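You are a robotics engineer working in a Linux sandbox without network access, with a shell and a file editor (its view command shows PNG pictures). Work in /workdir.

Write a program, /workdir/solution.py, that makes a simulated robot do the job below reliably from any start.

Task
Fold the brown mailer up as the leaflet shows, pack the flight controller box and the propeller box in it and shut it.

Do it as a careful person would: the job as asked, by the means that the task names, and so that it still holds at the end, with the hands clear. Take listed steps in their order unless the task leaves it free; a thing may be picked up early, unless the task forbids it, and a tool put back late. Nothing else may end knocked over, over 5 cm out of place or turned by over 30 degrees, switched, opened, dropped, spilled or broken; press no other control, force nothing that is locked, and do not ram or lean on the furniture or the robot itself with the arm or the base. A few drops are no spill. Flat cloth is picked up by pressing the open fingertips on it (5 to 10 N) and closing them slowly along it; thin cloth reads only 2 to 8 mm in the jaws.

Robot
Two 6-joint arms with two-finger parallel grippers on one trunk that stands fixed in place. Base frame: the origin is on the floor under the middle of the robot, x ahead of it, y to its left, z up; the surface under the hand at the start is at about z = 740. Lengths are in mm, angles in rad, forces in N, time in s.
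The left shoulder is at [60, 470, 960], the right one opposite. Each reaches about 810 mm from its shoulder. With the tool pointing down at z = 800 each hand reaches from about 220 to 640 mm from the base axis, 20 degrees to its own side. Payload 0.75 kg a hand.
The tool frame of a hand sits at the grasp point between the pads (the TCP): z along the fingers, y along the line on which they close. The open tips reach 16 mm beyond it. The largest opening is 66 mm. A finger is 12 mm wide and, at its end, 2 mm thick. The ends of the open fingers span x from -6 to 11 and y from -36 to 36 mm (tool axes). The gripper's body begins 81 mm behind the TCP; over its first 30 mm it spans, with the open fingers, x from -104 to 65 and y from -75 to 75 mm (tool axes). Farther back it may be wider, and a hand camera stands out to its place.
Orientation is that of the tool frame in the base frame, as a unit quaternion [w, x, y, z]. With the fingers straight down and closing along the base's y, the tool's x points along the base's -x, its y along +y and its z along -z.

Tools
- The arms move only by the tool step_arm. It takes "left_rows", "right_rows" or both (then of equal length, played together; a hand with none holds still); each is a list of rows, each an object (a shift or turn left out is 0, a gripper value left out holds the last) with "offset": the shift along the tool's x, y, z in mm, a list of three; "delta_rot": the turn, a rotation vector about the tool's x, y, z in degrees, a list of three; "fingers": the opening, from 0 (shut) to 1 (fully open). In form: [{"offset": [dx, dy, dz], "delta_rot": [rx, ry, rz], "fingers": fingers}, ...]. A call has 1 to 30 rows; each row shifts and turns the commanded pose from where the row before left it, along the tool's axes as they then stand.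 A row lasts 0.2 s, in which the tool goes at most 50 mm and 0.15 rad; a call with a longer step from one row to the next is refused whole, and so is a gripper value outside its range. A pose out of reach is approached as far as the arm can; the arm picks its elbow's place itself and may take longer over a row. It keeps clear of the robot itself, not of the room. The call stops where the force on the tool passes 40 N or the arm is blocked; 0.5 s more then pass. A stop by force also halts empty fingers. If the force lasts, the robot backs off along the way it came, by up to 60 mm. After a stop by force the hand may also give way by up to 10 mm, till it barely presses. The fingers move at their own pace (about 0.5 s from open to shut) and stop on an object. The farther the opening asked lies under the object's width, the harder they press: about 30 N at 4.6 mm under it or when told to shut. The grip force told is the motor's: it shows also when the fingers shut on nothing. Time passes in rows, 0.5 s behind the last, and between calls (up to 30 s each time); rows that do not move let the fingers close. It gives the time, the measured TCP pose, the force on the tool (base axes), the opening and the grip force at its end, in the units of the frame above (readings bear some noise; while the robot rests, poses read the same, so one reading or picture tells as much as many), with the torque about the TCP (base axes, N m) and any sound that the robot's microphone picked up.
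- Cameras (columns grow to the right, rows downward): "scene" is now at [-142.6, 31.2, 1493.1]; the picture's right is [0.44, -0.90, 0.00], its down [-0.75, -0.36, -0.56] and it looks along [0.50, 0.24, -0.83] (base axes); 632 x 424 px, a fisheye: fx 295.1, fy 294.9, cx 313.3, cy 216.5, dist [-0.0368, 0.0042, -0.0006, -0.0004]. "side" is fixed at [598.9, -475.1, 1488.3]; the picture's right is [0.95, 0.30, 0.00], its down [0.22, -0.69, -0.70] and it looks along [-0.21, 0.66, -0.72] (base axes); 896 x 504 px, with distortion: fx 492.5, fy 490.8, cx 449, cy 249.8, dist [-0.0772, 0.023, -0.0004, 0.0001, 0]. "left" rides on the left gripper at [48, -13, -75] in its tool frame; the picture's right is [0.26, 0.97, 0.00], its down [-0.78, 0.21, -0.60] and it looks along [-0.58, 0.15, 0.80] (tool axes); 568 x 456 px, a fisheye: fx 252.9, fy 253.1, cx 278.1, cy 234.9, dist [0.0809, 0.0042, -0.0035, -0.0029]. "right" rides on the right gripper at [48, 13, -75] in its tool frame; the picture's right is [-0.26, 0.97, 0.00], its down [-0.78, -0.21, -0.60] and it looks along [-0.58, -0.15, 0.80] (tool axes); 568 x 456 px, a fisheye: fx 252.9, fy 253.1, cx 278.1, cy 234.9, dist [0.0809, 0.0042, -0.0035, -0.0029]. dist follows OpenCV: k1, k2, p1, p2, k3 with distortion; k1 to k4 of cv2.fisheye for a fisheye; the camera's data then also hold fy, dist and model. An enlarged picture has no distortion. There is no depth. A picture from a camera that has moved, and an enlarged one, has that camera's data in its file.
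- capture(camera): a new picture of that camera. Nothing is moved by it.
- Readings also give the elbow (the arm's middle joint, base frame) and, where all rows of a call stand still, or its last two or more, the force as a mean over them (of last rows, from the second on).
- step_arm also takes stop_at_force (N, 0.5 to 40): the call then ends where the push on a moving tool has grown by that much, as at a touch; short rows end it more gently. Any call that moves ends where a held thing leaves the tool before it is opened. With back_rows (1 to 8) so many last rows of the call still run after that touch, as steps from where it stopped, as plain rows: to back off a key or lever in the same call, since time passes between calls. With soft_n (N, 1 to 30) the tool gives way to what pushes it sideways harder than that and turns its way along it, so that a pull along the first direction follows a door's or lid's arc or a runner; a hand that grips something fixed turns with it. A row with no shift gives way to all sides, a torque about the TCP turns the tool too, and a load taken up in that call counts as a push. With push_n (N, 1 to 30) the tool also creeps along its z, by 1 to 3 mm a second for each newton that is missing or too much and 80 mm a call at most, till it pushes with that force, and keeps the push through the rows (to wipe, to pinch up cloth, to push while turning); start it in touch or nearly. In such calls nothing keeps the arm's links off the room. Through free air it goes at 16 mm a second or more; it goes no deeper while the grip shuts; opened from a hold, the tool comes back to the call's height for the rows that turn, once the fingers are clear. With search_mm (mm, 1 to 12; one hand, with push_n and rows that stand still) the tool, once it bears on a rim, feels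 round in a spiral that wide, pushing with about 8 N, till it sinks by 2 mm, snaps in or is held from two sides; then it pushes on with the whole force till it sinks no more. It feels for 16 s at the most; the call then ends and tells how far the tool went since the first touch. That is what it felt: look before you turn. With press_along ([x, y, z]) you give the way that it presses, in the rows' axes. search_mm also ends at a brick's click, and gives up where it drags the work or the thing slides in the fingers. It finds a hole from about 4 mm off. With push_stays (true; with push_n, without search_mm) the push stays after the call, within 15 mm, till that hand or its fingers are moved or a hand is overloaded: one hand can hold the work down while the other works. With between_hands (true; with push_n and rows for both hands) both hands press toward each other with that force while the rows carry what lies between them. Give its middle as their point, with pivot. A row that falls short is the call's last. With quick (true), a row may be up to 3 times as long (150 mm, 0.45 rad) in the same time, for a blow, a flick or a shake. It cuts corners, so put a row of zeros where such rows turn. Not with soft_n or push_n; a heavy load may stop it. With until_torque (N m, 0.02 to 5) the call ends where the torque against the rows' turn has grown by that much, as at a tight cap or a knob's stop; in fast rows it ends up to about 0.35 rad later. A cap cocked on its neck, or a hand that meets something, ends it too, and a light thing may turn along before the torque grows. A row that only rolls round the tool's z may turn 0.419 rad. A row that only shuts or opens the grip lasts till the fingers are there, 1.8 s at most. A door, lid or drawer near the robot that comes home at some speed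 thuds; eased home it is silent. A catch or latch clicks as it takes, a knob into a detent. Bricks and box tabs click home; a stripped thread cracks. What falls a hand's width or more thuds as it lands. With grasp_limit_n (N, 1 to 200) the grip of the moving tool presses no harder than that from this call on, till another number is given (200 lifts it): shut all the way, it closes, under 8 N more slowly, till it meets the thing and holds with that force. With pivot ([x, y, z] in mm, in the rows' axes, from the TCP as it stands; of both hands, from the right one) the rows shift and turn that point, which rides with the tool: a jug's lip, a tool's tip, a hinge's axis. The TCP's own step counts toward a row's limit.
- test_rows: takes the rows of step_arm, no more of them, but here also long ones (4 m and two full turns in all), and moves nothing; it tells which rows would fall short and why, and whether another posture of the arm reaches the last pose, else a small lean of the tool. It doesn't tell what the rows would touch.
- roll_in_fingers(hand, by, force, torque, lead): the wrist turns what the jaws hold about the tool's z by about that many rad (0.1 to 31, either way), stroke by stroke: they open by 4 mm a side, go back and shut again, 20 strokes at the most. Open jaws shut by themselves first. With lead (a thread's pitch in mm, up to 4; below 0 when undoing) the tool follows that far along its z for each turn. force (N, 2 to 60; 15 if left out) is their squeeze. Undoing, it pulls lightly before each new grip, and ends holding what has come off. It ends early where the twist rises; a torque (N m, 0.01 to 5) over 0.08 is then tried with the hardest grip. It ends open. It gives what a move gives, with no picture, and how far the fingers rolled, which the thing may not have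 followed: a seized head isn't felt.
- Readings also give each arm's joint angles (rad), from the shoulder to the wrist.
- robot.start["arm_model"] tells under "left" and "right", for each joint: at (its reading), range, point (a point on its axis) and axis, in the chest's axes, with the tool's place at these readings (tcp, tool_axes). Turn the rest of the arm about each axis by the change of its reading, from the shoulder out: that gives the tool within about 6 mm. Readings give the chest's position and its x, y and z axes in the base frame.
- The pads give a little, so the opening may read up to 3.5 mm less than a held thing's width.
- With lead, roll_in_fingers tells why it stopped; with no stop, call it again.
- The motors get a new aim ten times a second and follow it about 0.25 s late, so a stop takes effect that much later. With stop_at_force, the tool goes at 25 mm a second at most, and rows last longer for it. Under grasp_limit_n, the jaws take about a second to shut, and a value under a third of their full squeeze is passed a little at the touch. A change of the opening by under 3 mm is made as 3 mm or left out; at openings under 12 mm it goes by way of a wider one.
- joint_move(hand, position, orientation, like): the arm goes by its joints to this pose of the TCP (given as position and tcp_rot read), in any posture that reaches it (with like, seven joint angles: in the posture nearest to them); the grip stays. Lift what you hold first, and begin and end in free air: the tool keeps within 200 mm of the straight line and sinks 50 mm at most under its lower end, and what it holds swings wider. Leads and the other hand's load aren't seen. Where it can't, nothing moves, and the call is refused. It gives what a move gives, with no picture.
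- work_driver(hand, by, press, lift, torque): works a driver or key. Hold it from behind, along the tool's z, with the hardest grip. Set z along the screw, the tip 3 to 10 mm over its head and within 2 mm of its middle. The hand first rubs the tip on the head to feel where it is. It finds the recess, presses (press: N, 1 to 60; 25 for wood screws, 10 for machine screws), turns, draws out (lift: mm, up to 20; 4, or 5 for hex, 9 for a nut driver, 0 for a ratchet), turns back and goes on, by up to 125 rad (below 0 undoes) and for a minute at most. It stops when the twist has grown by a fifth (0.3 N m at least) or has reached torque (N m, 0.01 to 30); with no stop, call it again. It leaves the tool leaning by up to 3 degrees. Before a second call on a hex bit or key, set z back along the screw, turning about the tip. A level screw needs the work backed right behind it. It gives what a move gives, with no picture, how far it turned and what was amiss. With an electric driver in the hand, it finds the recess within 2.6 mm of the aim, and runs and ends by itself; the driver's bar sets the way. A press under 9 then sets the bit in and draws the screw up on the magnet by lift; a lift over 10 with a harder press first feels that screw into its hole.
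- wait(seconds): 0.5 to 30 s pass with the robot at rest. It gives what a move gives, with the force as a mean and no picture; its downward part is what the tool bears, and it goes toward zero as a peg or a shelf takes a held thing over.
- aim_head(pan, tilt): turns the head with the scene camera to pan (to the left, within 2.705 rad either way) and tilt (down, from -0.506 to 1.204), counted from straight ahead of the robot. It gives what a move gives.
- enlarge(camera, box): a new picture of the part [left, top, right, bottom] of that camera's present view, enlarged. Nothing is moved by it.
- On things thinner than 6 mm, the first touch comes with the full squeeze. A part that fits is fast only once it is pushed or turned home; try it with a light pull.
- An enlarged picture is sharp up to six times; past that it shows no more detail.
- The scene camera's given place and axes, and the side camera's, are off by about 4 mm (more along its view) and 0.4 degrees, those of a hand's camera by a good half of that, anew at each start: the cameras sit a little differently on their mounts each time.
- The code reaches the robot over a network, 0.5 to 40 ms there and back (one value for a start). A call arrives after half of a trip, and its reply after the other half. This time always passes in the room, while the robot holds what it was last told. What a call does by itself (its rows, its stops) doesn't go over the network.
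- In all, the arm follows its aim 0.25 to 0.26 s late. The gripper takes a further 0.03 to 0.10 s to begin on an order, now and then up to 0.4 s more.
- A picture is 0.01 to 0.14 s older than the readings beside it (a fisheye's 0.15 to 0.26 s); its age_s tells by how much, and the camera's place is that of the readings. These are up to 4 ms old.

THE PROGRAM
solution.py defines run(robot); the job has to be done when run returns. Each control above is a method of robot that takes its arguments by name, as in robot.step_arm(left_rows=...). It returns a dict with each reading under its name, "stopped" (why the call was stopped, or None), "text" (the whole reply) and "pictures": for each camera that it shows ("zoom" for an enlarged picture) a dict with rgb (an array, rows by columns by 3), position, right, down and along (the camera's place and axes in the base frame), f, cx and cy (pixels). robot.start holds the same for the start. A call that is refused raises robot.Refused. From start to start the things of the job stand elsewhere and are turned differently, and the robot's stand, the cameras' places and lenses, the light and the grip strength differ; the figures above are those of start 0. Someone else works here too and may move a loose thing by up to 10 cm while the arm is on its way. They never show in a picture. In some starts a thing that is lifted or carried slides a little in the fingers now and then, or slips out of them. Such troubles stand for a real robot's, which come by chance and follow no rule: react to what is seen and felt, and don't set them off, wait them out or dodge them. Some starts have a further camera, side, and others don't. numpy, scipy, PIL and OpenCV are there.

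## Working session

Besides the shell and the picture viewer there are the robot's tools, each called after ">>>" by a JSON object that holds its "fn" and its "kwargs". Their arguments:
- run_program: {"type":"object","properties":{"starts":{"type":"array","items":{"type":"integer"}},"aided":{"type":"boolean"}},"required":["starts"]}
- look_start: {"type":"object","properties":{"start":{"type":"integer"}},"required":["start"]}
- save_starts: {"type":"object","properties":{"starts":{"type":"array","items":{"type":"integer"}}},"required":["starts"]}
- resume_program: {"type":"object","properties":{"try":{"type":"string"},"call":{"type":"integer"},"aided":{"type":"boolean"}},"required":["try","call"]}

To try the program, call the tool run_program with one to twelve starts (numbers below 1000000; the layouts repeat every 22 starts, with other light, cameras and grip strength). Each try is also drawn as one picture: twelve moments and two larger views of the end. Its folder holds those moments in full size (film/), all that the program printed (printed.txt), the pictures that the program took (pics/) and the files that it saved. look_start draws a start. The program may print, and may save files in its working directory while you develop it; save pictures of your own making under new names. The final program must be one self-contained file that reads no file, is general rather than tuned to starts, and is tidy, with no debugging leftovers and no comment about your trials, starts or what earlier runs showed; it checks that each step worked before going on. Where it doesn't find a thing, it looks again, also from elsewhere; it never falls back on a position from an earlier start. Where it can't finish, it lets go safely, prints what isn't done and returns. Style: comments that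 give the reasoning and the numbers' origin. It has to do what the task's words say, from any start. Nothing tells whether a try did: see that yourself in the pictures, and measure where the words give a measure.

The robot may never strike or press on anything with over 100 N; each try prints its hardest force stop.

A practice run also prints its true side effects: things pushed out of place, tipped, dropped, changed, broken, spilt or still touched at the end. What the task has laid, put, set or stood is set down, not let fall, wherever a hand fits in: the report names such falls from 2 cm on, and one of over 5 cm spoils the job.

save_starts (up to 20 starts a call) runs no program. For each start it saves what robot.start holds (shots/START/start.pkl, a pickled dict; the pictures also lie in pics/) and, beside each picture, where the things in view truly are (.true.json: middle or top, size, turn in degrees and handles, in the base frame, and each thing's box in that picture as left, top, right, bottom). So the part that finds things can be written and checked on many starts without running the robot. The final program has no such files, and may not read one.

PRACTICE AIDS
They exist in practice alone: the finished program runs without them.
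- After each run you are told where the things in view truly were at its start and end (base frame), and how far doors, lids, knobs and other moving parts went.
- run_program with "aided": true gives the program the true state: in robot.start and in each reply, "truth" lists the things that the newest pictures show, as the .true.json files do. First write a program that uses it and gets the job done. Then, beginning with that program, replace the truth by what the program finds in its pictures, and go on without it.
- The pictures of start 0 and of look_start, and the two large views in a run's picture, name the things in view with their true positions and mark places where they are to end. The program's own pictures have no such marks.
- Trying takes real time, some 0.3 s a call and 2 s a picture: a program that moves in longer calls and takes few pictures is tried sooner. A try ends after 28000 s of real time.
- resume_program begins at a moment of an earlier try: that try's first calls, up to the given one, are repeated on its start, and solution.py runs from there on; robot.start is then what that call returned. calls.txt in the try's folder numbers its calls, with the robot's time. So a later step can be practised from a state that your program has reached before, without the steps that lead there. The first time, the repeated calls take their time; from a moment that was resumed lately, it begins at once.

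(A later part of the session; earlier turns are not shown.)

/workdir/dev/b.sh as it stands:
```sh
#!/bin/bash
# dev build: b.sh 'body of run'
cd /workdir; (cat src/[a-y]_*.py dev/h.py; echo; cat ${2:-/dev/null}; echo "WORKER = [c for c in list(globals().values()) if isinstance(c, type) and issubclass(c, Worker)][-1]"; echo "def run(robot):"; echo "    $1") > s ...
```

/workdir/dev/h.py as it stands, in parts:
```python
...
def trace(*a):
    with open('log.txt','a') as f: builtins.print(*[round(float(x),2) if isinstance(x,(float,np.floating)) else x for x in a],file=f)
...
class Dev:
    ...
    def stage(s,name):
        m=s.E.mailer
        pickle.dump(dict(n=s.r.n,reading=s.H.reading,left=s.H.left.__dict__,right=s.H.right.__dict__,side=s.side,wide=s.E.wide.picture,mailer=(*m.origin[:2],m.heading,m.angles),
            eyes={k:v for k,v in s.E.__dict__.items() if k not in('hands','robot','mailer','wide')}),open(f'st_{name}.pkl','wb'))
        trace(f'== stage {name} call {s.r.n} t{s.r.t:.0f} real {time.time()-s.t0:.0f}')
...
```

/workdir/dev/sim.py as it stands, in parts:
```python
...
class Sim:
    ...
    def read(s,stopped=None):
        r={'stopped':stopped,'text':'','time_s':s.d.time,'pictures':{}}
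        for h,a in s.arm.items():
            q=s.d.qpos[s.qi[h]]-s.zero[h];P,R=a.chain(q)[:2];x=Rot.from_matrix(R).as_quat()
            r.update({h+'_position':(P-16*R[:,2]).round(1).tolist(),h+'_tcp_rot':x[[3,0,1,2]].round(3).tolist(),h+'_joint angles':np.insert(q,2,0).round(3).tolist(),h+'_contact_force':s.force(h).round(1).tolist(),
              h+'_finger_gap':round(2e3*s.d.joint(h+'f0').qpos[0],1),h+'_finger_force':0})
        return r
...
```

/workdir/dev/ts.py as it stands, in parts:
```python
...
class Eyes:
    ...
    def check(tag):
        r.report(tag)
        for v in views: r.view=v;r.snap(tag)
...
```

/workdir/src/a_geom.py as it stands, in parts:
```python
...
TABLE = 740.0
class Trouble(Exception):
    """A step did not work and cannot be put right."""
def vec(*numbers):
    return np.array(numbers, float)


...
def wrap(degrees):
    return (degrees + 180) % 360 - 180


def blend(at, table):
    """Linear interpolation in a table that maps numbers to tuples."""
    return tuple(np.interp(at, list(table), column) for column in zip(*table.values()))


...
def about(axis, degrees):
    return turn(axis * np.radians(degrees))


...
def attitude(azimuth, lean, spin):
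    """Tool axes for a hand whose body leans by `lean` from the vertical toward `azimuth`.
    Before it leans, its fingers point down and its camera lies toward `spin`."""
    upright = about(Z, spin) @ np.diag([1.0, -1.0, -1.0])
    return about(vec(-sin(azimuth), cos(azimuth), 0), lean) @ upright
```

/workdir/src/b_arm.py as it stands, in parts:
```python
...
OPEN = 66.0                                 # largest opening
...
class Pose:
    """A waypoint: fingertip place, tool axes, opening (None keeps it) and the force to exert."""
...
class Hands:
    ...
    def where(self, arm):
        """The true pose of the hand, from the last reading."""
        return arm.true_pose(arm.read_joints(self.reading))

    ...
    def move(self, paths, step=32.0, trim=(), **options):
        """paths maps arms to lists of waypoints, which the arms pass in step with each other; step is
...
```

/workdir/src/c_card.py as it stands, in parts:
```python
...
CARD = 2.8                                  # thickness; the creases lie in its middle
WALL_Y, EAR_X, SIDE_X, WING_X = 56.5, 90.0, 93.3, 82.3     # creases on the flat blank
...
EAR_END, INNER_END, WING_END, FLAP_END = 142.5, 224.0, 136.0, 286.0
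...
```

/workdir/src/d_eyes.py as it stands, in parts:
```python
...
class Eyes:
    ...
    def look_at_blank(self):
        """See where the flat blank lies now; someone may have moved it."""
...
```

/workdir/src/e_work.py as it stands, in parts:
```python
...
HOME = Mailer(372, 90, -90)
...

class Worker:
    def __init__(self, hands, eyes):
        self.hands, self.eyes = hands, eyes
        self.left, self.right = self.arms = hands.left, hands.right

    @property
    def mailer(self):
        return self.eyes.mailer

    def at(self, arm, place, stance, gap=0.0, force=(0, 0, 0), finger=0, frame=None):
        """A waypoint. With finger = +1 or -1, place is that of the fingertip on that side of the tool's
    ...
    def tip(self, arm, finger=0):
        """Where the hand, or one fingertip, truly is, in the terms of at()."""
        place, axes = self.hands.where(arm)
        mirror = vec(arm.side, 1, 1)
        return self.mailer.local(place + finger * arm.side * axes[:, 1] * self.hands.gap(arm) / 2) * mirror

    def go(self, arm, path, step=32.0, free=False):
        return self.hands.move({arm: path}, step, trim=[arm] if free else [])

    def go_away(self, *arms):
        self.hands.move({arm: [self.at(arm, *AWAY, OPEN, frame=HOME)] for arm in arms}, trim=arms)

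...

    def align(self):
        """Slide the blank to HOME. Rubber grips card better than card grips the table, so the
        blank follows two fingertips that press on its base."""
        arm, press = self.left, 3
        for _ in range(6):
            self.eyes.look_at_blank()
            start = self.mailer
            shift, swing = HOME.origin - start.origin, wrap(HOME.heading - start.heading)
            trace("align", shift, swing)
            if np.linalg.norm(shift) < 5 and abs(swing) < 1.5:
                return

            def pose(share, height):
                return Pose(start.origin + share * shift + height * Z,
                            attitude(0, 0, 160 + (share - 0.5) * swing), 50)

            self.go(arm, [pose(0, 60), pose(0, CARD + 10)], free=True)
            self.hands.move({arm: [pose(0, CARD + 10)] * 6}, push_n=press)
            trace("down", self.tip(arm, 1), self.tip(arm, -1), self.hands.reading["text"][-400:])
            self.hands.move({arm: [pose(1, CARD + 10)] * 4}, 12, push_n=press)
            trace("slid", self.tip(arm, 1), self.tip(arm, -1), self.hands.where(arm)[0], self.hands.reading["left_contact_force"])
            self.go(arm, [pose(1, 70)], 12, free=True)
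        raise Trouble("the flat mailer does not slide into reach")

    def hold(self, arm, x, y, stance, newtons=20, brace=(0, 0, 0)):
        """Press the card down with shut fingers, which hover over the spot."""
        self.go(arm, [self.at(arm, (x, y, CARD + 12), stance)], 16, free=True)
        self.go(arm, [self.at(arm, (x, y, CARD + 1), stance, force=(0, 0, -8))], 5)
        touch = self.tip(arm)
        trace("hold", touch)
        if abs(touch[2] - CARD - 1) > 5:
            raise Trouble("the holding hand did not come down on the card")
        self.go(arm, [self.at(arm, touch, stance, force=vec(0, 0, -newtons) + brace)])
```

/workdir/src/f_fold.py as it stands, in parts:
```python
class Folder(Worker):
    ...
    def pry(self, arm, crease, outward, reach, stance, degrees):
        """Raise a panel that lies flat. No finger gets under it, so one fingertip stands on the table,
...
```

>>> {"fn": "run_program", "kwargs": {"starts": [7,0,20], "aided": true}}

```text
start 7: the program ran to its end; ended at 95 s after 64 calls; force stops 0; side effects: none; picture: runs/023_start7/film.png
truly, at the start (base frame, mm): brown mailer middle [339.0, 153.0, 741.0], turned -92.0 degrees; flight controller box middle [507.0, -133.0, 749.0], turned 0.0 degrees; brown mailer inside top [343.0, 153.0, 743.0], turned -92.0 degrees; propeller box middle [360.0, 479.0, 749.0], turned 1.0 degrees; brown mailer right wall top middle [333.0, -7.0, 741.0], turned to 0.0 degrees (shut 90.0, open 0.0); brown mailer right inner wall middle [331.0, -41.0, 741.0], turned to 0.0 degrees (shut 90.0, open 0.0); brown mailer right outer wall middle [334.0, 28.0, 741.0], turned to -0.0 degrees (shut 90.0, open 0.0); brown mailer left inner wall middle [347.0, 347.0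, 741.0], turned to 0.0 degrees (shut 90.0, open 0.0); brown mailer right back ear middle [421.0, 35.0, 741.0], turned to 0.0 degrees (shut 90.0, open 0.0); brown mailer left wall top middle [346.0, 313.0, 741.0], turned to 0.0 degrees (shut 90.0, open 0.0); brown mailer right front ear middle [248.0, 42.0, 741.0], turned to -0.0 degrees (shut 90.0, open 0.0); brown mailer left outer wall middle [344.0, 278.0, 741.0], turned to -0.0 degrees (shut 90.0, open 0.0); brown mailer left back ear middle [431.0, 264.0, 741.0], turned to 0.0 degrees (shut 90.0, open 0.0); brown mailer right lid wing middle [510.0, 41.0, 741.0], turned to 0.0 degrees (shut 90.0, open 0.0); brown mailer left front ear middle [257.0, 272.0, 741.0], turned to -0.0 degrees (shut 90.0, open 0.0); brown mailer back wall middle [427.0, 150.0, 741.0], turned to -0.0 degrees (shut 90.0, open 0.0)
truly, at the end (base frame, mm): brown mailer middle [378.0, 86.0, 741.0], turned -87.0 degrees; flight controller box middle [507.0, -133.0, 749.0], turned 0.0 degrees; brown mailer inside top [382.0, 86.0, 743.0], turned -87.0 degrees; propeller box middle [360.0, 479.0, 749.0], turned 1.0 degrees; brown mailer front wall middle [290.0, 82.0, 742.0], turned to 0.1 degrees (shut 90.0, open 0.0); brown mailer back wall middle [466.0, 90.0, 741.0], turned to -0.0 degrees (shut 90.0, open 0.0); brown mailer left outer wall middle [372.0, 210.0, 742.0], turned to 0.0 degrees (shut 90.0, open 0.0); brown mailer right outer wall middle [384.0, -39.0, 742.0], turned to 0.0 degrees (shut 90.0, open 0.0); brown mailer left front ear middle [286.0, 196.0, 742.0], turned to 0.0 degrees (shut 90.0, open 0.0); brown mailer right front ear middle [297.0, -33.0, 742.0], turned to 0.0 degrees (shut 90.0, open 0.0); brown mailer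 left back ear middle [459.0, 204.0, 742.0], turned to 0.0 degrees (shut 90.0, open 0.0); brown mailer right back ear middle [470.0, -25.0, 742.0], turned to 0.1 degrees (shut 90.0, open 0.0); brown mailer left wall top middle [371.0, 245.0, 742.0], turned to 0.0 degrees (shut 90.0, open 0.0); brown mailer right wall top middle [386.0, -74.0, 742.0], turned to 0.0 degrees (shut 90.0, open 0.0); brown mailer lid middle [552.0, 94.0, 741.0], turned to 0.0 degrees (shut 90.0, open 0.0); brown mailer left inner wall middle [369.0, 280.0, 742.0], turned to 0.0 degrees (shut 90.0, open 0.0)
truly, parts that move: brown mailer right wall top turns from 90 (shut) to 0 (open) degrees: 0 at the start, 0 to 0 on the way, 0 at the end; brown mailer right inner wall turns from 90 (shut) to 0 (open) degrees: 0 at the start, 0 to 0 on the way, 0 at the end; brown mailer right outer wall turns from 90 (shut) to 0 (open) degrees: -0 at the start, -0 to -0 on the way, 0 at the end; brown mailer left inner wall turns from 90 (shut) to 0 (open) degrees: 0 at the start, 0 to 0 on the way, 0 at the end; brown mailer right back ear turns from 90 (shut) to 0 (open) degrees: 0 at the start, 0 to 0.1 on the way, 0.1 at the end; brown mailer left wall top turns from 90 (shut) to 0 (open) degrees: 0 at the start, 0 to 0 on the way, 0 at the end; brown mailer right front ear turns from 90 (shut) to 0 (open) degrees: -0 at the start, -0 to -0 on the way, 0 at the end; brown mailer left outer wall turns from 90 (shut) to 0 (open) degrees: -0 at the start, -0 to -0 on the way, 0 at the end

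start 0: the program ran to its end; ended at 95 s after 64 calls; force stops 0; side effects: none; picture: runs/023_start0/film.png
truly, at the start (base frame, mm): brown mailer middle [330.0, 68.0, 741.0], turned -88.0 degrees; flight controller box middle [538.0, -115.0, 749.0], turned 69.0 degrees; brown mailer inside top [334.0, 69.0, 743.0], turned -88.0 degrees; propeller box middle [361.0, 431.0, 749.0], turned -167.0 degrees; brown mailer right front ear middle [248.0, -50.0, 741.0], turned to -0.0 degrees (shut 90.0, open 0.0); brown mailer left inner wall middle [321.0, 262.0, 741.0], turned to 0.0 degrees (shut 90.0, open 0.0); brown mailer right outer wall middle [335.0, -56.0, 741.0], turned to -0.0 degrees (shut 90.0, open 0.0); brown mailer left wall top middle [323.0, 228.0, 741.0], turned to 0.0 degrees (shut 90.0, open 0.0); brown mailer right wall top middle [336.0, -91.0, 741.0], turned to 0.0 degrees (shut 90.0, open 0.0); brown mailer left outer wall middle [324.0, 193.0, 741.0], turned to -0.0 degrees (shut 90.0, open 0.0); brown mailer left back ear middle [411.0, 187.0, 741.0], turned to 0.0 degrees (shut 90.0, open 0.0); brown mailer right inner wall middle [338.0, -126.0, 741.0], turned to 0.0 degrees (shut 90.0, open 0.0); brown mailer front wall middle [242.0, 65.0, 741.0], turned to -0.0 degrees (shut 90.0, open 0.0); brown mailer right back ear middle [421.0, -43.0, 741.0], turned to 0.0 degrees (shut 90.0, open 0.0); brown mailer left front ear middle [238.0, 179.0, 741.0], turned to -0.0 degrees (shut 90.0, open 0.0); brown mailer left lid wing middle [500.0, 181.0, 741.0], turned to 0.0 degrees (shut 90.0, open 0.0)
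truly, at the end (base frame, mm): brown mailer middle [366.0, 86.0, 741.0], turned -90.0 degrees; flight controller box middle [538.0, -115.0, 749.0], turned 69.0 degrees; brown mailer inside top [370.0, 86.0, 743.0], turned -90.0 degrees; propeller box middle [361.0, 431.0, 749.0], turned -167.0 degrees; brown mailer back wall middle [454.0, 86.0, 741.0], turned to 0.0 degrees (shut 90.0, open 0.0); brown mailer front wall middle [278.0, 87.0, 742.0], turned to 0.1 degrees (shut 90.0, open 0.0); brown mailer left outer wall middle [367.0, 211.0, 742.0], turned to 0.0 degrees (shut 90.0, open 0.0); brown mailer right outer wall middle [365.0, -39.0, 742.0], turned to 0.0 degrees (shut 90.0, open 0.0); brown mailer left back ear middle [453.0, 201.0, 742.0], turned to 0.0 degrees (shut 90.0, open 0.0); brown mailer right back ear middle [452.0, -29.0, 742.0], turned to 0.0 degrees (shut 90.0, open 0.0); brown mailer left front ear middle [280.0, 202.0, 742.0], turned to 0.0 degrees (shut 90.0, open 0.0); brown mailer right front ear middle [279.0, -28.0, 742.0], turned to 0.1 degrees (shut 90.0, open 0.0); brown mailer left wall top middle [367.0, 246.0, 742.0], turned to 0.0 degrees (shut 90.0, open 0.0); brown mailer right wall top middle [365.0, -74.0, 742.0], turned to 0.0 degrees (shut 90.0, open 0.0); brown mailer lid middle [540.0, 86.0, 742.0], turned to 0.0 degrees (shut 90.0, open 0.0); brown mailer left inner wall middle [367.0, 280.0, 742.0], turned to -0.0 degrees (shut 90.0, open 0.0)
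truly, parts that move: brown mailer right front ear turns from 90 (shut) to 0 (open) degrees: -0 at the start, -0 to 0.1 on the way, 0.1 at the end; brown mailer left inner wall turns from 90 (shut) to 0 (open) degrees: 0 at the start, 0 to 0 on the way, -0 at the end; brown mailer right outer wall turns from 90 (shut) to 0 (open) degrees: -0 at the start, -0 to -0 on the way, 0 at the end; brown mailer left wall top turns from 90 (shut) to 0 (open) degrees: 0 at the start, 0 to 0 on the way, 0 at the end; brown mailer right wall top turns from 90 (shut) to 0 (open) degrees: 0 at the start, 0 to 0 on the way, 0 at the end; brown mailer left outer wall turns from 90 (shut) to 0 (open) degrees: -0 at the start, -0 to -0 on the way, 0 at the end; brown mailer left back ear turns from 90 (shut) to 0 (open) degrees: 0 at the start, 0 to 0 on the way, 0 at the end; brown mailer right inner wall turns from 90 (shut) to 0 (open) degrees: 0 at the start, 0 to 0 on the way, 0 at the end

start 20: the program ran to its end; ended at 116 s after 64 calls; force stops 0; side effects: none; picture: runs/023_start20/film.png
truly, at the start (base frame, mm): brown mailer middle [407.0, 248.0, 741.0], turned -168.0 degrees; flight controller box middle [350.0, -111.0, 749.0], turned -147.0 degrees; brown mailer inside top [407.0, 244.0, 743.0], turned -168.0 degrees; propeller box middle [356.0, 465.0, 749.0], turned -125.0 degrees; brown mailer right lid wing middle [341.0, 55.0, 741.0], turned to 0.0 degrees (shut 90.0, open 0.0); brown mailer right back ear middle [313.0, 139.0, 741.0], turned to 0.0 degrees (shut 90.0, open 0.0); brown mailer lid middle [444.0, 78.0, 741.0], turned to -0.0 degrees (shut 90.0, open 0.0); brown mailer front wall middle [388.0, 334.0, 741.0],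 turned to 0.0 degrees (shut 90.0, open 0.0); brown mailer tuck flap middle [462.0, -3.0, 741.0], turned to -0.0 degrees (shut 90.0, open 0.0); brown mailer right wall top middle [250.0, 214.0, 741.0], turned to 0.0 degrees (shut 90.0, open 0.0); brown mailer right inner wall middle [217.0, 207.0, 741.0], turned to 0.0 degrees (shut 90.0, open 0.0); brown mailer right outer wall middle [284.0, 221.0, 741.0], turned to -0.0 degrees (shut 90.0, open 0.0); brown mailer back wall middle [426.0, 162.0, 741.0], turned to -0.0 degrees (shut 90.0, open 0.0); brown mailer right front ear middle [276.0, 308.0, 741.0], turned to -0.0 degrees (shut 90.0, open 0.0); brown mailer left front ear middle [500.0, 358.0, 741.0], turned to -0.0 degrees (shut 90.0, open 0.0); small blue pack middle [248.0, -243.0, 749.0], turned -88.0 degrees
truly, at the end (base frame, mm): brown mailer middle [369.0, 94.0, 742.0], turned -142.0 degrees; flight controller box middle [349.0, -163.0, 749.0], turned 159.0 degrees; brown mailer inside top [371.0, 91.0, 743.0], turned -142.0 degrees; propeller box middle [356.0, 465.0, 749.0], turned -125.0 degrees; brown mailer back wall middle [423.0, 24.0, 741.0], turned to -0.0 degrees (shut 90.0, open 0.0); brown mailer front wall middle [315.0, 164.0, 742.0], turned to 0.1 degrees (shut 90.0, open 0.0); brown mailer right outer wall middle [270.0, 18.0, 742.0], turned to 0.0 degrees (shut 90.0, open 0.0); brown mailer left outer wall middle [468.0, 171.0, 742.0], turned to 0.0 degrees (shut 90.0, open 0.0); brown mailer right back ear middle [331.0, -44.0, 742.0], turned to 0.0 degrees (shut 90.0, open 0.0); brown mailer left back ear middle [513.0, 96.0, 742.0], turned to 0.3 degrees (shut 90.0, open 0.0); brown mailer right front ear middle [225.0, 93.0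, 742.0], turned to 0.0 degrees (shut 90.0, open 0.0); brown mailer left front ear middle [407.0, 233.0, 742.0], turned to 0.0 degrees (shut 90.0, open 0.0); brown mailer right wall top middle [242.0, -3.0, 742.0], turned to 0.0 degrees (shut 90.0, open 0.0); brown mailer left wall top middle [496.0, 192.0, 742.0], turned to 0.0 degrees (shut 90.0, open 0.0); brown mailer lid middle [475.0, -44.0, 742.0], turned to 0.0 degrees (shut 90.0, open 0.0); brown mailer right inner wall middle [215.0, -24.0, 742.0], turned to 0.0 degrees (shut 90.0, open 0.0)
truly, parts that move: brown mailer right lid wing turns from 90 (shut) to 0 (open) degrees: 0 at the start, 0 to 0.3 on the way, 0.3 at the end; brown mailer right back ear turns from 90 (shut) to 0 (open) degrees: 0 at the start, 0 to 0 on the way, 0 at the end; brown mailer lid turns from 90 (shut) to 0 (open) degrees: -0 at the start, -0 to -0 on the way, 0 at the end; brown mailer front wall turns from 90 (shut) to 0 (open) degrees: 0 at the start, 0 to 0.1 on the way, 0.1 at the end; brown mailer tuck flap turns from 90 (shut) to 0 (open) degrees: -0 at the start, -0 to -0 on the way, -0 at the end; brown mailer right wall top turns from 90 (shut) to 0 (open) degrees: 0 at the start, 0 to 0 on the way, 0 at the end; brown mailer right inner wall turns from 90 (shut) to 0 (open) degrees: 0 at the start, 0 to 0 on the way, 0 at the end; brown mailer right outer wall turns from 90 (shut) to 0 (open) degrees: -0 at the start, -0 to -0 on the way, 0 at the end
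```

```bash
cd /workdir; for n in 7 20; do grep -v "^$" runs/023_start$n/log.txt | cut -c1-330 | grep -v "^left\|^right\|^chest\|^head" | head -40; done; head -3 runs/023_start7/calls.txt | cut -c1-200; tail -3 runs/023_start7/calls.txt | cut -c1-200
```

```text
calibrate 0.8 [337.8 159.7 740. ] -92.3 [ -9.2  -3.8   7.9  -4.1   5.2 -23.9] [-16.5  -5.5   3.6  79.  -11.5 -94.6]
== stage survey call 32 t49 real 50
== stage <lambda> call 33 t53 real 53
align [ 34.2 -69.5   0. ] 2.34
down [-25.6  -8.9   3.5] [21.8  7.8  3.4]  [2.26, 1.9, 0.3]
slid [-91.8  31.6   3.5] [-43.6  45.9   3.5] [373.8  90.2 743.5] [-3.9, 6.1, 5.3]
align [ 14.5 -34.7   0. ] -0.66
down [-24.2  -7.8   3.2] [22.6  9.4  3.5] 67, 0.1]
slid [-58.1   8.7   3.5] [-11.5  26.3   3.7] [375.4  90.1 743.6] [-2.2, 4.2, 4.2]
align [  4.  -15.8   0. ] -2.25
down [-23.2 -11.    3.4] [23.6  7.2  3.5] , 0.16]
slid [-38.9  -4.5   3.8] [ 7.3 15.2  3.6] [373.9  90.2 743.7] [-1.9, 4.7, 3.6]
align [-3.  -4.8  0. ] -2.77
down [-24.3  -9.    3.4] [22.1  9.1  3.6] -0.25]
slid [-27.3  -9.6   3.4] [18.6 10.6  3.5] [375.7  90.5 743.5] [-3.0, 5.4, 4.8]
align [-4.  -2.7  0. ] -2.73
down [-24.1  -7.3   3.6] [22.8 10.7  3.5] 1, 0.03]
slid [-25.1  -8.9   3.5] [21.1 10.9  3.6] [377.1  90.7 743.6] [0.0, 1.1, 5.7]
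align [-4.8 -2.   0. ] -2.7
down [-26.3  -5.8   3.8] [20.3 12.2  3.5] 76, 0.61, -0.38]
slid [-25.8  -8.    4.1] [20.3 11.9  3.8] [378.9  89.4 743.9] [3.5, -2.4, 2.9]
Traceback (most recent call last):
  File "solution.py", line 865, in do
    (getattr(s.F,f) if isinstance(f,str) else f)();s.stage(f if isinstance(f,str) else f.__name__)
    ~~~~~~~~~~~~~~~~~~~~~~~~~~~~~~~~~~~~~~~~~~~~^^
  File "solution.py", line 723, in align
    raise Trouble("the flat mailer does not slide into reach")
<run_path>.Trouble: the flat mailer does not slide into reach
[ERR] M[378.0, 86.0, 741.0] y-87.0 t0   | l [-1 -3 51] e[0 0 0] F[ 0 1 -3] g50
calibrate 0.81 [405.7 250.5 740. ] -167.25 [-11.    3.   -7.8  12.5  23.8  34.1] [-11.6   1.7   1.7  38.5 -15.2  13.7]
== stage survey call 32 t50 real 49
== stage <lambda> call 33 t54 real 51
align [ -34.1 -160.8    0. ] 77.27
down [-23.7   8.1   4.5] [23.6 -7.8  4.3] 38, 1.71, 0.38]
slid [-61.4 173.    2.8] [-66.8 123.4   2.8] [376.2  92.2 742.8] [-2.3, 5.5, 5.9]
align [-10.1 -93.1   0. ] 67.12
down [-23.9   5.7   3.1] [24.6 -6.1  3.1] 71, -0.03]
slid [-44.8 106.    2.6] [-36.7  56.7   2.8] [376.2  92.3 742.7] [-1.8, 6.0, 3.2]
align [ -2.8 -64.8   0. ] 63.31
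down [-23.    4.3   2.7] [25.9 -5.7  2.8]  -0.19]
slid [-33.4  79.9   2.2] [-20.4  31.8   2.5] [375.8  92.8 742.4] [-3.7, 5.1, 3.6]
align [ -7.4 -41.4   0. ] 59.54
down [-22.4   8.5  10.3] [26.8 -0.1 10.5] , 0.63, -0.42]
slid [-30.9  56.5   2.7] [-13.2   9.3   2.8] [377.1  91.9 742.7] [-3.1, 6.5, 4.5]
align [ -9.1 -21.    0. ] 55.98
down [-24.1   3.7   2.8] [25.3 -3.5  2.6]  -0.18]
slid [-29.8  36.1   2.5] [-7.9 -8.8  2.9] [373.   89.2 742.7] [-5.0, 5.5, 4.6]
align [-10.8 -13.    0. ] 54.47
down [-23.5   2.2   2.8] [26.  -4.2  2.8] 2, 0.05]
slid [-22.3  28.5   2.9] [  1.3 -15.9   2.8] [377.9  91.8 742.9] [-1.4, 4.4, 4.5]
Traceback (most recent call last):
  File "solution.py", line 865, in do
    (getattr(s.F,f) if isinstance(f,str) else f)();s.stage(f if isinstance(f,str) else f.__name__)
    ~~~~~~~~~~~~~~~~~~~~~~~~~~~~~~~~~~~~~~~~~~~~^^
  File "solution.py", line 723, in align
    raise Trouble("the flat mailer does not slide into reach")
<run_path>.Trouble: the flat mailer does not slide into reach
[ERR] M[369.0, 94.0, 742.0] y-142.0 t0   | l [-17  4 56] e[0 0 0] F[-0 -1 -3] g50 | r [294 301 242] e[3 1 0] F[-1 0 0] g66
1 1.1 s aim_head
2 2.6 s wait
3 2.6 s capture
62 93.3 s step_arm
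63 94.8 s step_arm
64 94.8 s enlarge
```

```bash
cd /workdir; cat > /tmp/x.py <<'E'
def drags():
    F=D.F;H=D.H;arm=F.left;s=1
    for gap,lean,spin,press,step,at,dirn in ((0,0,160,3,12,0,X),(0,0,160,3,3,0,X),(0,0,160,10,3,0,X),(0,0,160,10,12,0,X),(0,0,160,1,3,0,X),(0,25,130,3,3,0,X),(0,25,40,3,3,0,X),(66,0,160,3,3,0,X),(0,0,160,3,3,195,X),(0,0,160,3,3,0,Y),(0,0,160,3,3,0,Y)):
        D.E.look_at_blank();m=F.mailer;s=-s;d=-s*40*dirn
        def pose(k,h): return Pose(m.origin+at*Y+(k-.5)*d+h*Z,attitude(130,lean,spin),gap)
        F.go(arm,[pose(0,50),pose(0,CARD+10)],free=True)
        H.move({arm:[pose(0,CARD+10)]*6},push_n=press);p0=H.where(arm)[0]
        H.move({arm:[pose(1,CARD+10)]*4},step,push_n=press);p1=H.where(arm)[0];f=H.reading['left_contact_force']
        H.move({arm:[Pose(p1+50*Z,attitude(130,lean,spin),gap)]},8,trim=[arm])
        D.E.look_at_blank();trace((gap,lean,spin,press,step,at),'hand',p1-p0,'card',F.mailer.origin-m.origin,F.mailer.heading-m.heading,f)
E
dev/b.sh "Dev(robot,900,'/workdir/runs/023_start7/st_<lambda>.pkl').do(drags)" /tmp/x.py
```

```text
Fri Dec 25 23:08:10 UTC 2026
```

>>> {"fn": "resume_program", "kwargs": {"try": "runs/023_start7", "call": 33, "aided": true}}

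```text
start 7: the program ran to its end; ended at 104 s after 34 calls; force stops 0; side effects: mailer is still touched; picture: runs/024_start7/film.png
truly, at the start (base frame, mm): brown mailer middle [339.0, 153.0, 741.0], turned -92.0 degrees; flight controller box middle [507.0, -133.0, 749.0], turned 0.0 degrees; brown mailer inside top [343.0, 153.0, 743.0], turned -92.0 degrees; propeller box middle [360.0, 479.0, 749.0], turned 1.0 degrees; brown mailer right wall top middle [333.0, -7.0, 741.0], turned to 0.0 degrees (shut 90.0, open 0.0); brown mailer right inner wall middle [331.0, -41.0, 741.0], turned to 0.0 degrees (shut 90.0, open 0.0); brown mailer right outer wall middle [334.0, 28.0, 741.0], turned to -0.0 degrees (shut 90.0, open 0.0); brown mailer left inner wall middle [347.0, 347.0, 741.0], turned to 0.0 degrees (shut 90.0, open 0.0); brown mailer right back ear middle [421.0, 35.0, 741.0], turned to 0.0 degrees (shut 90.0, open 0.0); brown mailer left wall top middle [346.0, 313.0, 741.0], turned to 0.0 degrees (shut 90.0, open 0.0); brown mailer right front ear middle [248.0, 42.0, 741.0], turned to -0.0 degrees (shut 90.0, open 0.0); brown mailer left outer wall middle [344.0, 278.0, 741.0], turned to -0.0 degrees (shut 90.0, open 0.0); brown mailer left back ear middle [431.0, 264.0, 741.0], turned to 0.0 degrees (shut 90.0, open 0.0); brown mailer right lid wing middle [510.0, 41.0, 741.0], turned to 0.0 degrees (shut 90.0, open 0.0); brown mailer left front ear middle [257.0, 272.0, 741.0], turned to -0.0 degrees (shut 90.0, open 0.0); brown mailer back wall middle [427.0, 150.0, 741.0], turned to -0.0 degrees (shut 90.0, open 0.0)
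truly, at the end (base frame, mm): brown mailer middle [349.0, 141.0, 741.0], turned -92.0 degrees; flight controller box middle [507.0, -133.0, 749.0], turned 0.0 degrees; brown mailer inside top [353.0, 141.0, 743.0], turned -92.0 degrees; propeller box middle [360.0, 479.0, 749.0], turned 1.0 degrees; brown mailer back wall middle [437.0, 138.0, 741.0], turned to 0.0 degrees (shut 90.0, open 0.0); brown mailer front wall middle [261.0, 143.0, 742.0], turned to 0.1 degrees (shut 90.0, open 0.0); brown mailer left outer wall middle [353.0, 266.0, 742.0], turned to 0.0 degrees (shut 90.0, open 0.0); brown mailer left back ear middle [439.0, 253.0, 742.0], turned to 0.0 degrees (shut 90.0, open 0.0); brown mailer right outer wall middle [345.0, 16.0, 742.0], turned to 0.0 degrees (shut 90.0, open 0.0); brown mailer right back ear middle [432.0, 23.0, 742.0], turned to 0.0 degrees (shut 90.0, open 0.0); brown mailer left front ear middle [266.0, 258.0, 742.0], turned to 0.0 degrees (shut 90.0, open 0.0); brown mailer left wall top middle [354.0, 301.0, 742.0], turned to 0.0 degrees (shut 90.0, open 0.0); brown mailer right front ear middle [259.0, 29.0, 742.0], turned to 0.0 degrees (shut 90.0, open 0.0); brown mailer lid middle [523.0, 136.0, 741.0], turned to 0.0 degrees (shut 90.0, open 0.0); brown mailer right wall top middle [344.0, -19.0, 742.0], turned to 0.0 degrees (shut 90.0, open 0.0); brown mailer left inner wall middle [355.0, 335.0, 742.0], turned to 0.0 degrees (shut 90.0, open 0.0)
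truly, parts that move: brown mailer right wall top turns from 90 (shut) to 0 (open) degrees: 0 at the start, 0 to 0 on the way, 0 at the end; brown mailer right inner wall turns from 90 (shut) to 0 (open) degrees: 0 at the start, 0 to 0 on the way, 0 at the end; brown mailer right outer wall turns from 90 (shut) to 0 (open) degrees: -0 at the start, -0 to -0 on the way, 0 at the end; brown mailer left inner wall turns from 90 (shut) to 0 (open) degrees: 0 at the start, 0 to 0 on the way, 0 at the end; brown mailer right back ear turns from 90 (shut) to 0 (open) degrees: 0 at the start, 0 to 0 on the way, 0 at the end; brown mailer left wall top turns from 90 (shut) to 0 (open) degrees: 0 at the start, 0 to 0 on the way, 0 at the end; brown mailer right front ear turns from 90 (shut) to 0 (open) degrees: -0 at the start, -0 to -0 on the way, 0 at the end; brown mailer left outer wall turns from 90 (shut) to 0 (open) degrees: -0 at the start, -0 to -0 on the way, 0 at the end
```

```bash
cd /workdir; cat $(ls -dt runs/*/ | head -1)/log.txt
```

```text
(0, 0, 160, 3, 12, 0) hand [38.5 -3.2  0.2] card [15.5 -2.   0. ] 0.18 [-3.8, 1.8, 3.5]
(0, 0, 160, 3, 3, 0) hand [-30.   -0.    0.2] card [-22.3  -0.8   0. ] 0.07 [5.0, -2.4, 4.3]
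(0, 0, 160, 10, 3, 0) hand [34.7 -7.3 -0.1] card [32.  -6.8  0. ] 0.16 [-8.0, 4.4, 12.3]
(0, 0, 160, 10, 12, 0) hand [-25.2  -1.2   0.4] card [-18.3  -1.6   0. ] 0.2 [6.3, 0.1, 9.5]
(0, 0, 160, 1, 3, 0) hand [39.3 -0.7 -4.7] card [ 3.1 -0.7  0. ] 0.01 [-1.9, 1.3, 2.9]
Traceback (most recent call last):
  File "solution.py", line 236, in move
    count = max(self.rows_needed(arm, goal, step) for arm, goal in goals.items())
  File "solution.py", line 236, in <genexpr>
    count = max(self.rows_needed(arm, goal, step) for arm, goal in goals.items())
                ~~~~~~~~~~~~~~~~^^^^^^^^^^^^^^^^^
  File "solution.py", line 257, in rows_needed
    poses = [arm.chain(q)[:2] for q in [arm.q] + arm.way_to(goal, shares)]
                                                 ~~~~~~~~~~^^^^^^^^^^^^^^
  File "solution.py", line 206, in way_to
    raise Trouble(f"the {self.name} hand cannot reach {np.round(pose.place)}")
<run_path>.Trouble: the left hand cannot reach [327. 147. 753.]

[ERR] M[349.0, 141.0, 741.0] y-92.0 t0   | l [ 2 19 7] e[ 2 -1 -6] F[ 4 -5 9] g0
```

```bash
cd /workdir; python3 - <<'E'
s=open('src/e_work.py').read()
a=s.index('    def align(self):');b=s.index('    def hold(')
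s=s[:a]+'''    def align(self):
        """Slide the blank to HOME, by 90 mm and 30 degrees at a time. Rubber grips card better than card
        grips the table, so the blank follows two fingertips that press on it far apart."""
        stances = {arm: attitude(-120 * arm.side, 28, 180) for arm in self.arms}
        for _ in range(9):
            self.go_away(*self.arms)
            self.eyes.look_at_blank()
            start = self.mailer
            shift, swing = HOME.origin - start.origin, wrap(HOME.heading - start.heading)
            trace("align", shift, swing)
            if np.linalg.norm(shift) < 8 and abs(swing) < 2.5:
                return
            shift, swing = shift * min(1, 90 / np.linalg.norm(shift)), np.clip(swing, -30, 30)

            def carried(spot, share):
                return start.origin + share * shift + spot @ about(Z, start.heading + share * swing).T

            halfway = carried(PRESS_SPOTS, 0.5)
            spots = {arm: PRESS_SPOTS[np.argmin(np.linalg.norm(halfway - wish, axis=1))]
                     for arm, wish in ((self.left, vec(385, 245, TABLE)), (self.right, vec(385, -35, TABLE)))}

            def poses(share, height, lead=dict.fromkeys(self.arms, 0), rows=1):
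                return {arm: [Pose(carried(spots[arm], share) + height * Z + lead[arm], stances[arm], 0)] * rows
                        for arm in self.arms}

            self.hands.move(poses(0, 60))
            self.hands.move(poses(0, 10), 16, trim=self.arms)
            self.hands.move(poses(0, 10, rows=7), push_n=6)
            self.hands.move(poses(0.5, 10), 4, push_n=6)
            self.hands.move(poses(1, 10), 4, push_n=6)
            # The soft arms trail by up to 25 mm. They make that up, and are eased before they lift.
            lag = {arm: (carried(spots[arm], 1) - self.hands.where(arm)[0]) * vec(1, 1, 0) for arm in self.arms}
            trace("lag", list(lag.values()))
            self.hands.move(poses(1, 10, lag, rows=2), 4, push_n=6)
            self.hands.move(poses(1, 10), 8, push_n=6)
            self.hands.move(poses(1, 80), 12, trim=self.arms)
        raise Trouble("the flat mailer does not slide into reach")

'''+s[b:]
s=s.replace('''

class Worker:''','''# Places on the blank, well inside a panel, where a fingertip can press.
PRESS_SPOTS = np.array([(side * x, y, 0.0) for side in (-1, 1) for x, y in (
    (125, -25), (125, 0), (125, 25), (192, 0), (60, 0), (0, -85), (60, -88), (0, 88), (60, 88), (0, 170), (50, 170))])


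class Worker:''')
open('src/e_work.py','w').write(s)
E
cat > /tmp/x.py <<'E'
def back1():
    self=D.F;arm, holder = self.left, self.right
    steady, upright = (-75, 35, 30), (0, 20, -90)
    self.hands.move({holder: [self.at(holder, (70, -25, 130), steady), self.at(holder, (40, -20, 40), steady)],
                     arm: [self.at(arm, (150, 85, 130), upright, 30), self.at(arm, (140, 85, 40), upright, 30)]})
    self.hold(holder, 40, -20, steady)
    self.pry(arm, vec(EAR_X, 85, 0), X, EAR_END - EAR_X, upright, 38)
    check("pried")
    def under(angle, x=72, lift=0):
        stance = blend(angle, {0: (0, 60, -90), 25: (3, 71, -68), 60: (9, 77, -28), 100: (33, 63, 28), 130: (55, 49, 50), 165: (60, 47, 51)})
        back = blend(angle, {0: (-4.5,), 45: (0,), 90: (2,), 165: (2,)})[0]
        place = vec(x, WALL_Y, lift) + about(X, angle) @ vec(0, 44, -back)
        return self.at(arm, place, stance, OPEN, finger=-1)
    self.go(arm, [self.at(arm, (152, 90, 36), upright, 30, finger=-1), under(0, 158, 11)], 20, free=True)
    check("ear");D.stage('ear')
    self.go(arm, [under(0, 152), under(0, 100), under(0)], 10)
    check("under");trace(self.tip(arm,-1))
    for a0,a1 in ((10,30),(40,60),(70,90),(100,120)):
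        self.go(arm, [under(a) for a in range(a0, a1+1, 10)], 8)
        check(str(a1));trace(self.tip(arm,-1))
    self.go(arm, [under(a) for a in range(110, 39, -10)], 8)
    check("rest")
E
dev/b.sh "Dev(robot,1200).do('survey','align',lambda:check('aligned',260),back1)" /tmp/x.py
```

```text
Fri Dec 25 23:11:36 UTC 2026
```

>>> {"fn": "run_program", "kwargs": {"starts": [7,20], "aided": true}}

```text
start 7: the program ran to its end; ended at 106 s after 68 calls; force stops 0; side effects: mailer is still touched; mailer back is still touched; picture: runs/025_start7/film.png
truly, at the start (base frame, mm): brown mailer middle [339.0, 153.0, 741.0], turned -92.0 degrees; flight controller box middle [507.0, -133.0, 749.0], turned 0.0 degrees; brown mailer inside top [343.0, 153.0, 743.0], turned -92.0 degrees; propeller box middle [360.0, 479.0, 749.0], turned 1.0 degrees; brown mailer right wall top middle [333.0, -7.0, 741.0], turned to 0.0 degrees (shut 90.0, open 0.0); brown mailer right inner wall middle [331.0, -41.0, 741.0], turned to 0.0 degrees (shut 90.0, open 0.0); brown mailer right outer wall middle [334.0, 28.0, 741.0], turned to -0.0 degrees (shut 90.0, open 0.0); brown mailer left inner wall middle [347.0, 347.0, 741.0], turned to 0.0 degrees (shut 90.0, open 0.0); brown mailer right back ear middle [421.0, 35.0, 741.0], turned to 0.0 degrees (shut 90.0, open 0.0); brown mailer left wall top middle [346.0, 313.0, 741.0], turned to 0.0 degrees (shut 90.0, open 0.0); brown mailer right front ear middle [248.0, 42.0, 741.0], turned to -0.0 degrees (shut 90.0, open 0.0); brown mailer left outer wall middle [344.0, 278.0, 741.0], turned to -0.0 degrees (shut 90.0, open 0.0); brown mailer left back ear middle [431.0, 264.0, 741.0], turned to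 0.0 degrees (shut 90.0, open 0.0); brown mailer right lid wing middle [510.0, 41.0, 741.0], turned to 0.0 degrees (shut 90.0, open 0.0); brown mailer left front ear middle [257.0, 272.0, 741.0], turned to -0.0 degrees (shut 90.0, open 0.0); brown mailer back wall middle [427.0, 150.0, 741.0], turned to -0.0 degrees (shut 90.0, open 0.0)
truly, at the end (base frame, mm): brown mailer middle [374.0, 91.0, 741.0], turned -89.0 degrees; flight controller box middle [507.0, -133.0, 749.0], turned 0.0 degrees; brown mailer inside top [378.0, 91.0, 743.0], turned -89.0 degrees; propeller box middle [360.0, 479.0, 749.0], turned 1.0 degrees; brown mailer left back ear middle [448.0, 206.0, 766.0], turned to 10.6 degrees (shut 90.0, open 0.0); brown mailer front wall middle [287.0, 90.0, 742.0], turned to 1.3 degrees (shut 90.0, open 0.0); brown mailer left lid wing middle [513.0, 197.0, 826.0], turned to 0.0 degrees (shut 90.0, open 0.0); brown mailer right front ear middle [289.0, -25.0, 742.0], turned to 0.1 degrees (shut 90.0, open 0.0); brown mailer right outer wall middle [376.0, -34.0, 742.0], turned to 0.5 degrees (shut 90.0, open 0.0); brown mailer back wall middle [453.0, 91.0, 764.0], turned to 45.3 degrees (shut 90.0, open 0.0); brown mailer left outer wall middle [373.0, 216.0, 742.0], turned to 0.0 degrees (shut 90.0, open 0.0); brown mailer lid middle [514.0, 92.0, 826.0], turned to 0.3 degrees (shut 90.0, open 0.0); brown mailer left wall top middle [373.0, 251.0, 742.0], turned to 0.4 degrees (shut 90.0, open 0.0); brown mailer right wall top middle [376.0, -69.0, 742.0], turned to 1.0 degrees (shut 90.0, open 0.0); brown mailer right back ear middle [453.0, -23.0, 763.0], turned to 0.1 degrees (shut 90.0, open 0.0); brown mailer left inner wall middle [372.0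, 285.0, 742.0], turned to -0.0 degrees (shut 90.0, open 0.0)
truly, parts that move: brown mailer right wall top turns from 90 (shut) to 0 (open) degrees: 0 at the start, 0 to 1.1 on the way, 1 at the end; brown mailer right inner wall turns from 90 (shut) to 0 (open) degrees: 0 at the start, 0 to 0 on the way, 0 at the end; brown mailer right outer wall turns from 90 (shut) to 0 (open) degrees: -0 at the start, -0 to 0.6 on the way, 0.5 at the end; brown mailer left inner wall turns from 90 (shut) to 0 (open) degrees: 0 at the start, 0 to 0 on the way, -0 at the end; brown mailer right back ear turns from 90 (shut) to 0 (open) degrees: 0 at the start, 0 to 0.1 on the way, 0.1 at the end; brown mailer left wall top turns from 90 (shut) to 0 (open) degrees: 0 at the start, 0 to 0.4 on the way, 0.4 at the end; brown mailer right front ear turns from 90 (shut) to 0 (open) degrees: -0 at the start, -0 to 0.1 on the way, 0.1 at the end; brown mailer left outer wall turns from 90 (shut) to 0 (open) degrees: -0 at the start, -0.1 to 0.2 on the way, 0 at the end

start 20: the program ran to its end; ended at 191 s after 108 calls; force stops 0; side effects: mailer is still touched; picture: runs/025_start20/film.png
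truly, at the start (base frame, mm): brown mailer middle [407.0, 248.0, 741.0], turned -168.0 degrees; flight controller box middle [350.0, -111.0, 749.0], turned -147.0 degrees; brown mailer inside top [407.0, 244.0, 743.0], turned -168.0 degrees; propeller box middle [356.0, 465.0, 749.0], turned -125.0 degrees; brown mailer right lid wing middle [341.0, 55.0, 741.0], turned to 0.0 degrees (shut 90.0, open 0.0); brown mailer right back ear middle [313.0, 139.0, 741.0], turned to 0.0 degrees (shut 90.0, open 0.0); brown mailer lid middle [444.0, 78.0, 741.0], turned to -0.0 degrees (shut 90.0, open 0.0); brown mailer front wall middle [388.0, 334.0, 741.0], turned to 0.0 degrees (shut 90.0, open 0.0); brown mailer tuck flap middle [462.0, -3.0, 741.0], turned to -0.0 degrees (shut 90.0, open 0.0); brown mailer right wall top middle [250.0, 214.0, 741.0], turned to 0.0 degrees (shut 90.0, open 0.0); brown mailer right inner wall middle [217.0, 207.0, 741.0], turned to 0.0 degrees (shut 90.0, open 0.0); brown mailer right outer wall middle [284.0, 221.0, 741.0], turned to -0.0 degrees (shut 90.0, open 0.0); brown mailer back wall middle [426.0, 162.0, 741.0], turned to -0.0 degrees (shut 90.0, open 0.0); brown mailer right front ear middle [276.0, 308.0, 741.0], turned to -0.0 degrees (shut 90.0, open 0.0); brown mailer left front ear middle [500.0, 358.0, 741.0], turned to -0.0 degrees (shut 90.0, open 0.0); small blue pack middle [248.0, -243.0, 749.0], turned -88.0 degrees
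truly, at the end (base frame, mm): brown mailer middle [374.0, 88.0, 741.0], turned -90.0 degrees; flight controller box middle [394.0, -173.0, 749.0], turned -168.0 degrees; brown mailer inside top [378.0, 88.0, 743.0], turned -90.0 degrees; propeller box middle [356.0, 465.0, 749.0], turned -125.0 degrees; brown mailer left back ear middle [449.0, 202.0, 766.0], turned to 11.8 degrees (shut 90.0, open 0.0); brown mailer front wall middle [286.0, 89.0, 742.0], turned to 1.3 degrees (shut 90.0, open 0.0); brown mailer left lid wing middle [516.0, 193.0, 824.0], turned to 0.8 degrees (shut 90.0, open 0.0); brown mailer back wall middle [453.0, 88.0, 763.0], turned to 43.8 degrees (shut 90.0, open 0.0); brown mailer right front ear middle [287.0, -26.0, 742.0], turned to 0.1 degrees (shut 90.0, open 0.0); brown mailer right outer wall middle [373.0, -37.0, 742.0], turned to 0.7 degrees (shut 90.0, open 0.0); brown mailer lid middle [515.0, 87.0, 823.0], turned to 0.1 degrees (shut 90.0, open 0.0); brown mailer left outer wall middle [374.0, 213.0, 742.0], turned to 0.0 degrees (shut 90.0, open 0.0); brown mailer right wall top middle [373.0, -72.0, 742.0], turned to 0.2 degrees (shut 90.0, open 0.0); brown mailer left wall top middle [375.0, 248.0, 742.0], turned to 0.3 degrees (shut 90.0, open 0.0); brown mailer right back ear middle [451.0, -27.0, 762.0], turned to 0.1 degrees (shut 90.0, open 0.0); brown mailer left inner wall middle [375.0, 282.0, 742.0], turned to -0.0 degrees (shut 90.0, open 0.0)
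truly, parts that move: brown mailer right lid wing turns from 90 (shut) to 0 (open) degrees: 0 at the start, 0 to 0.2 on the way, 0.2 at the end; brown mailer right back ear turns from 90 (shut) to 0 (open) degrees: 0 at the start, 0 to 0.1 on the way, 0.1 at the end; brown mailer lid turns from 90 (shut) to 0 (open) degrees: -0 at the start, -0.4 to 0.9 on the way, 0.1 at the end; brown mailer front wall turns from 90 (shut) to 0 (open) degrees: 0 at the start, 0 to 3.6 on the way, 1.3 at the end; brown mailer tuck flap turns from 90 (shut) to 0 (open) degrees: -0 at the start, -0 to 0.2 on the way, 0.2 at the end; brown mailer right wall top turns from 90 (shut) to 0 (open) degrees: 0 at the start, 0 to 0.6 on the way, 0.2 at the end; brown mailer right inner wall turns from 90 (shut) to 0 (open) degrees: 0 at the start, 0 to 0.5 on the way, 0.2 at the end; brown mailer right outer wall turns from 90 (shut) to 0 (open) degrees: -0 at the start, -0 to 1 on the way, 0.7 at the end
```

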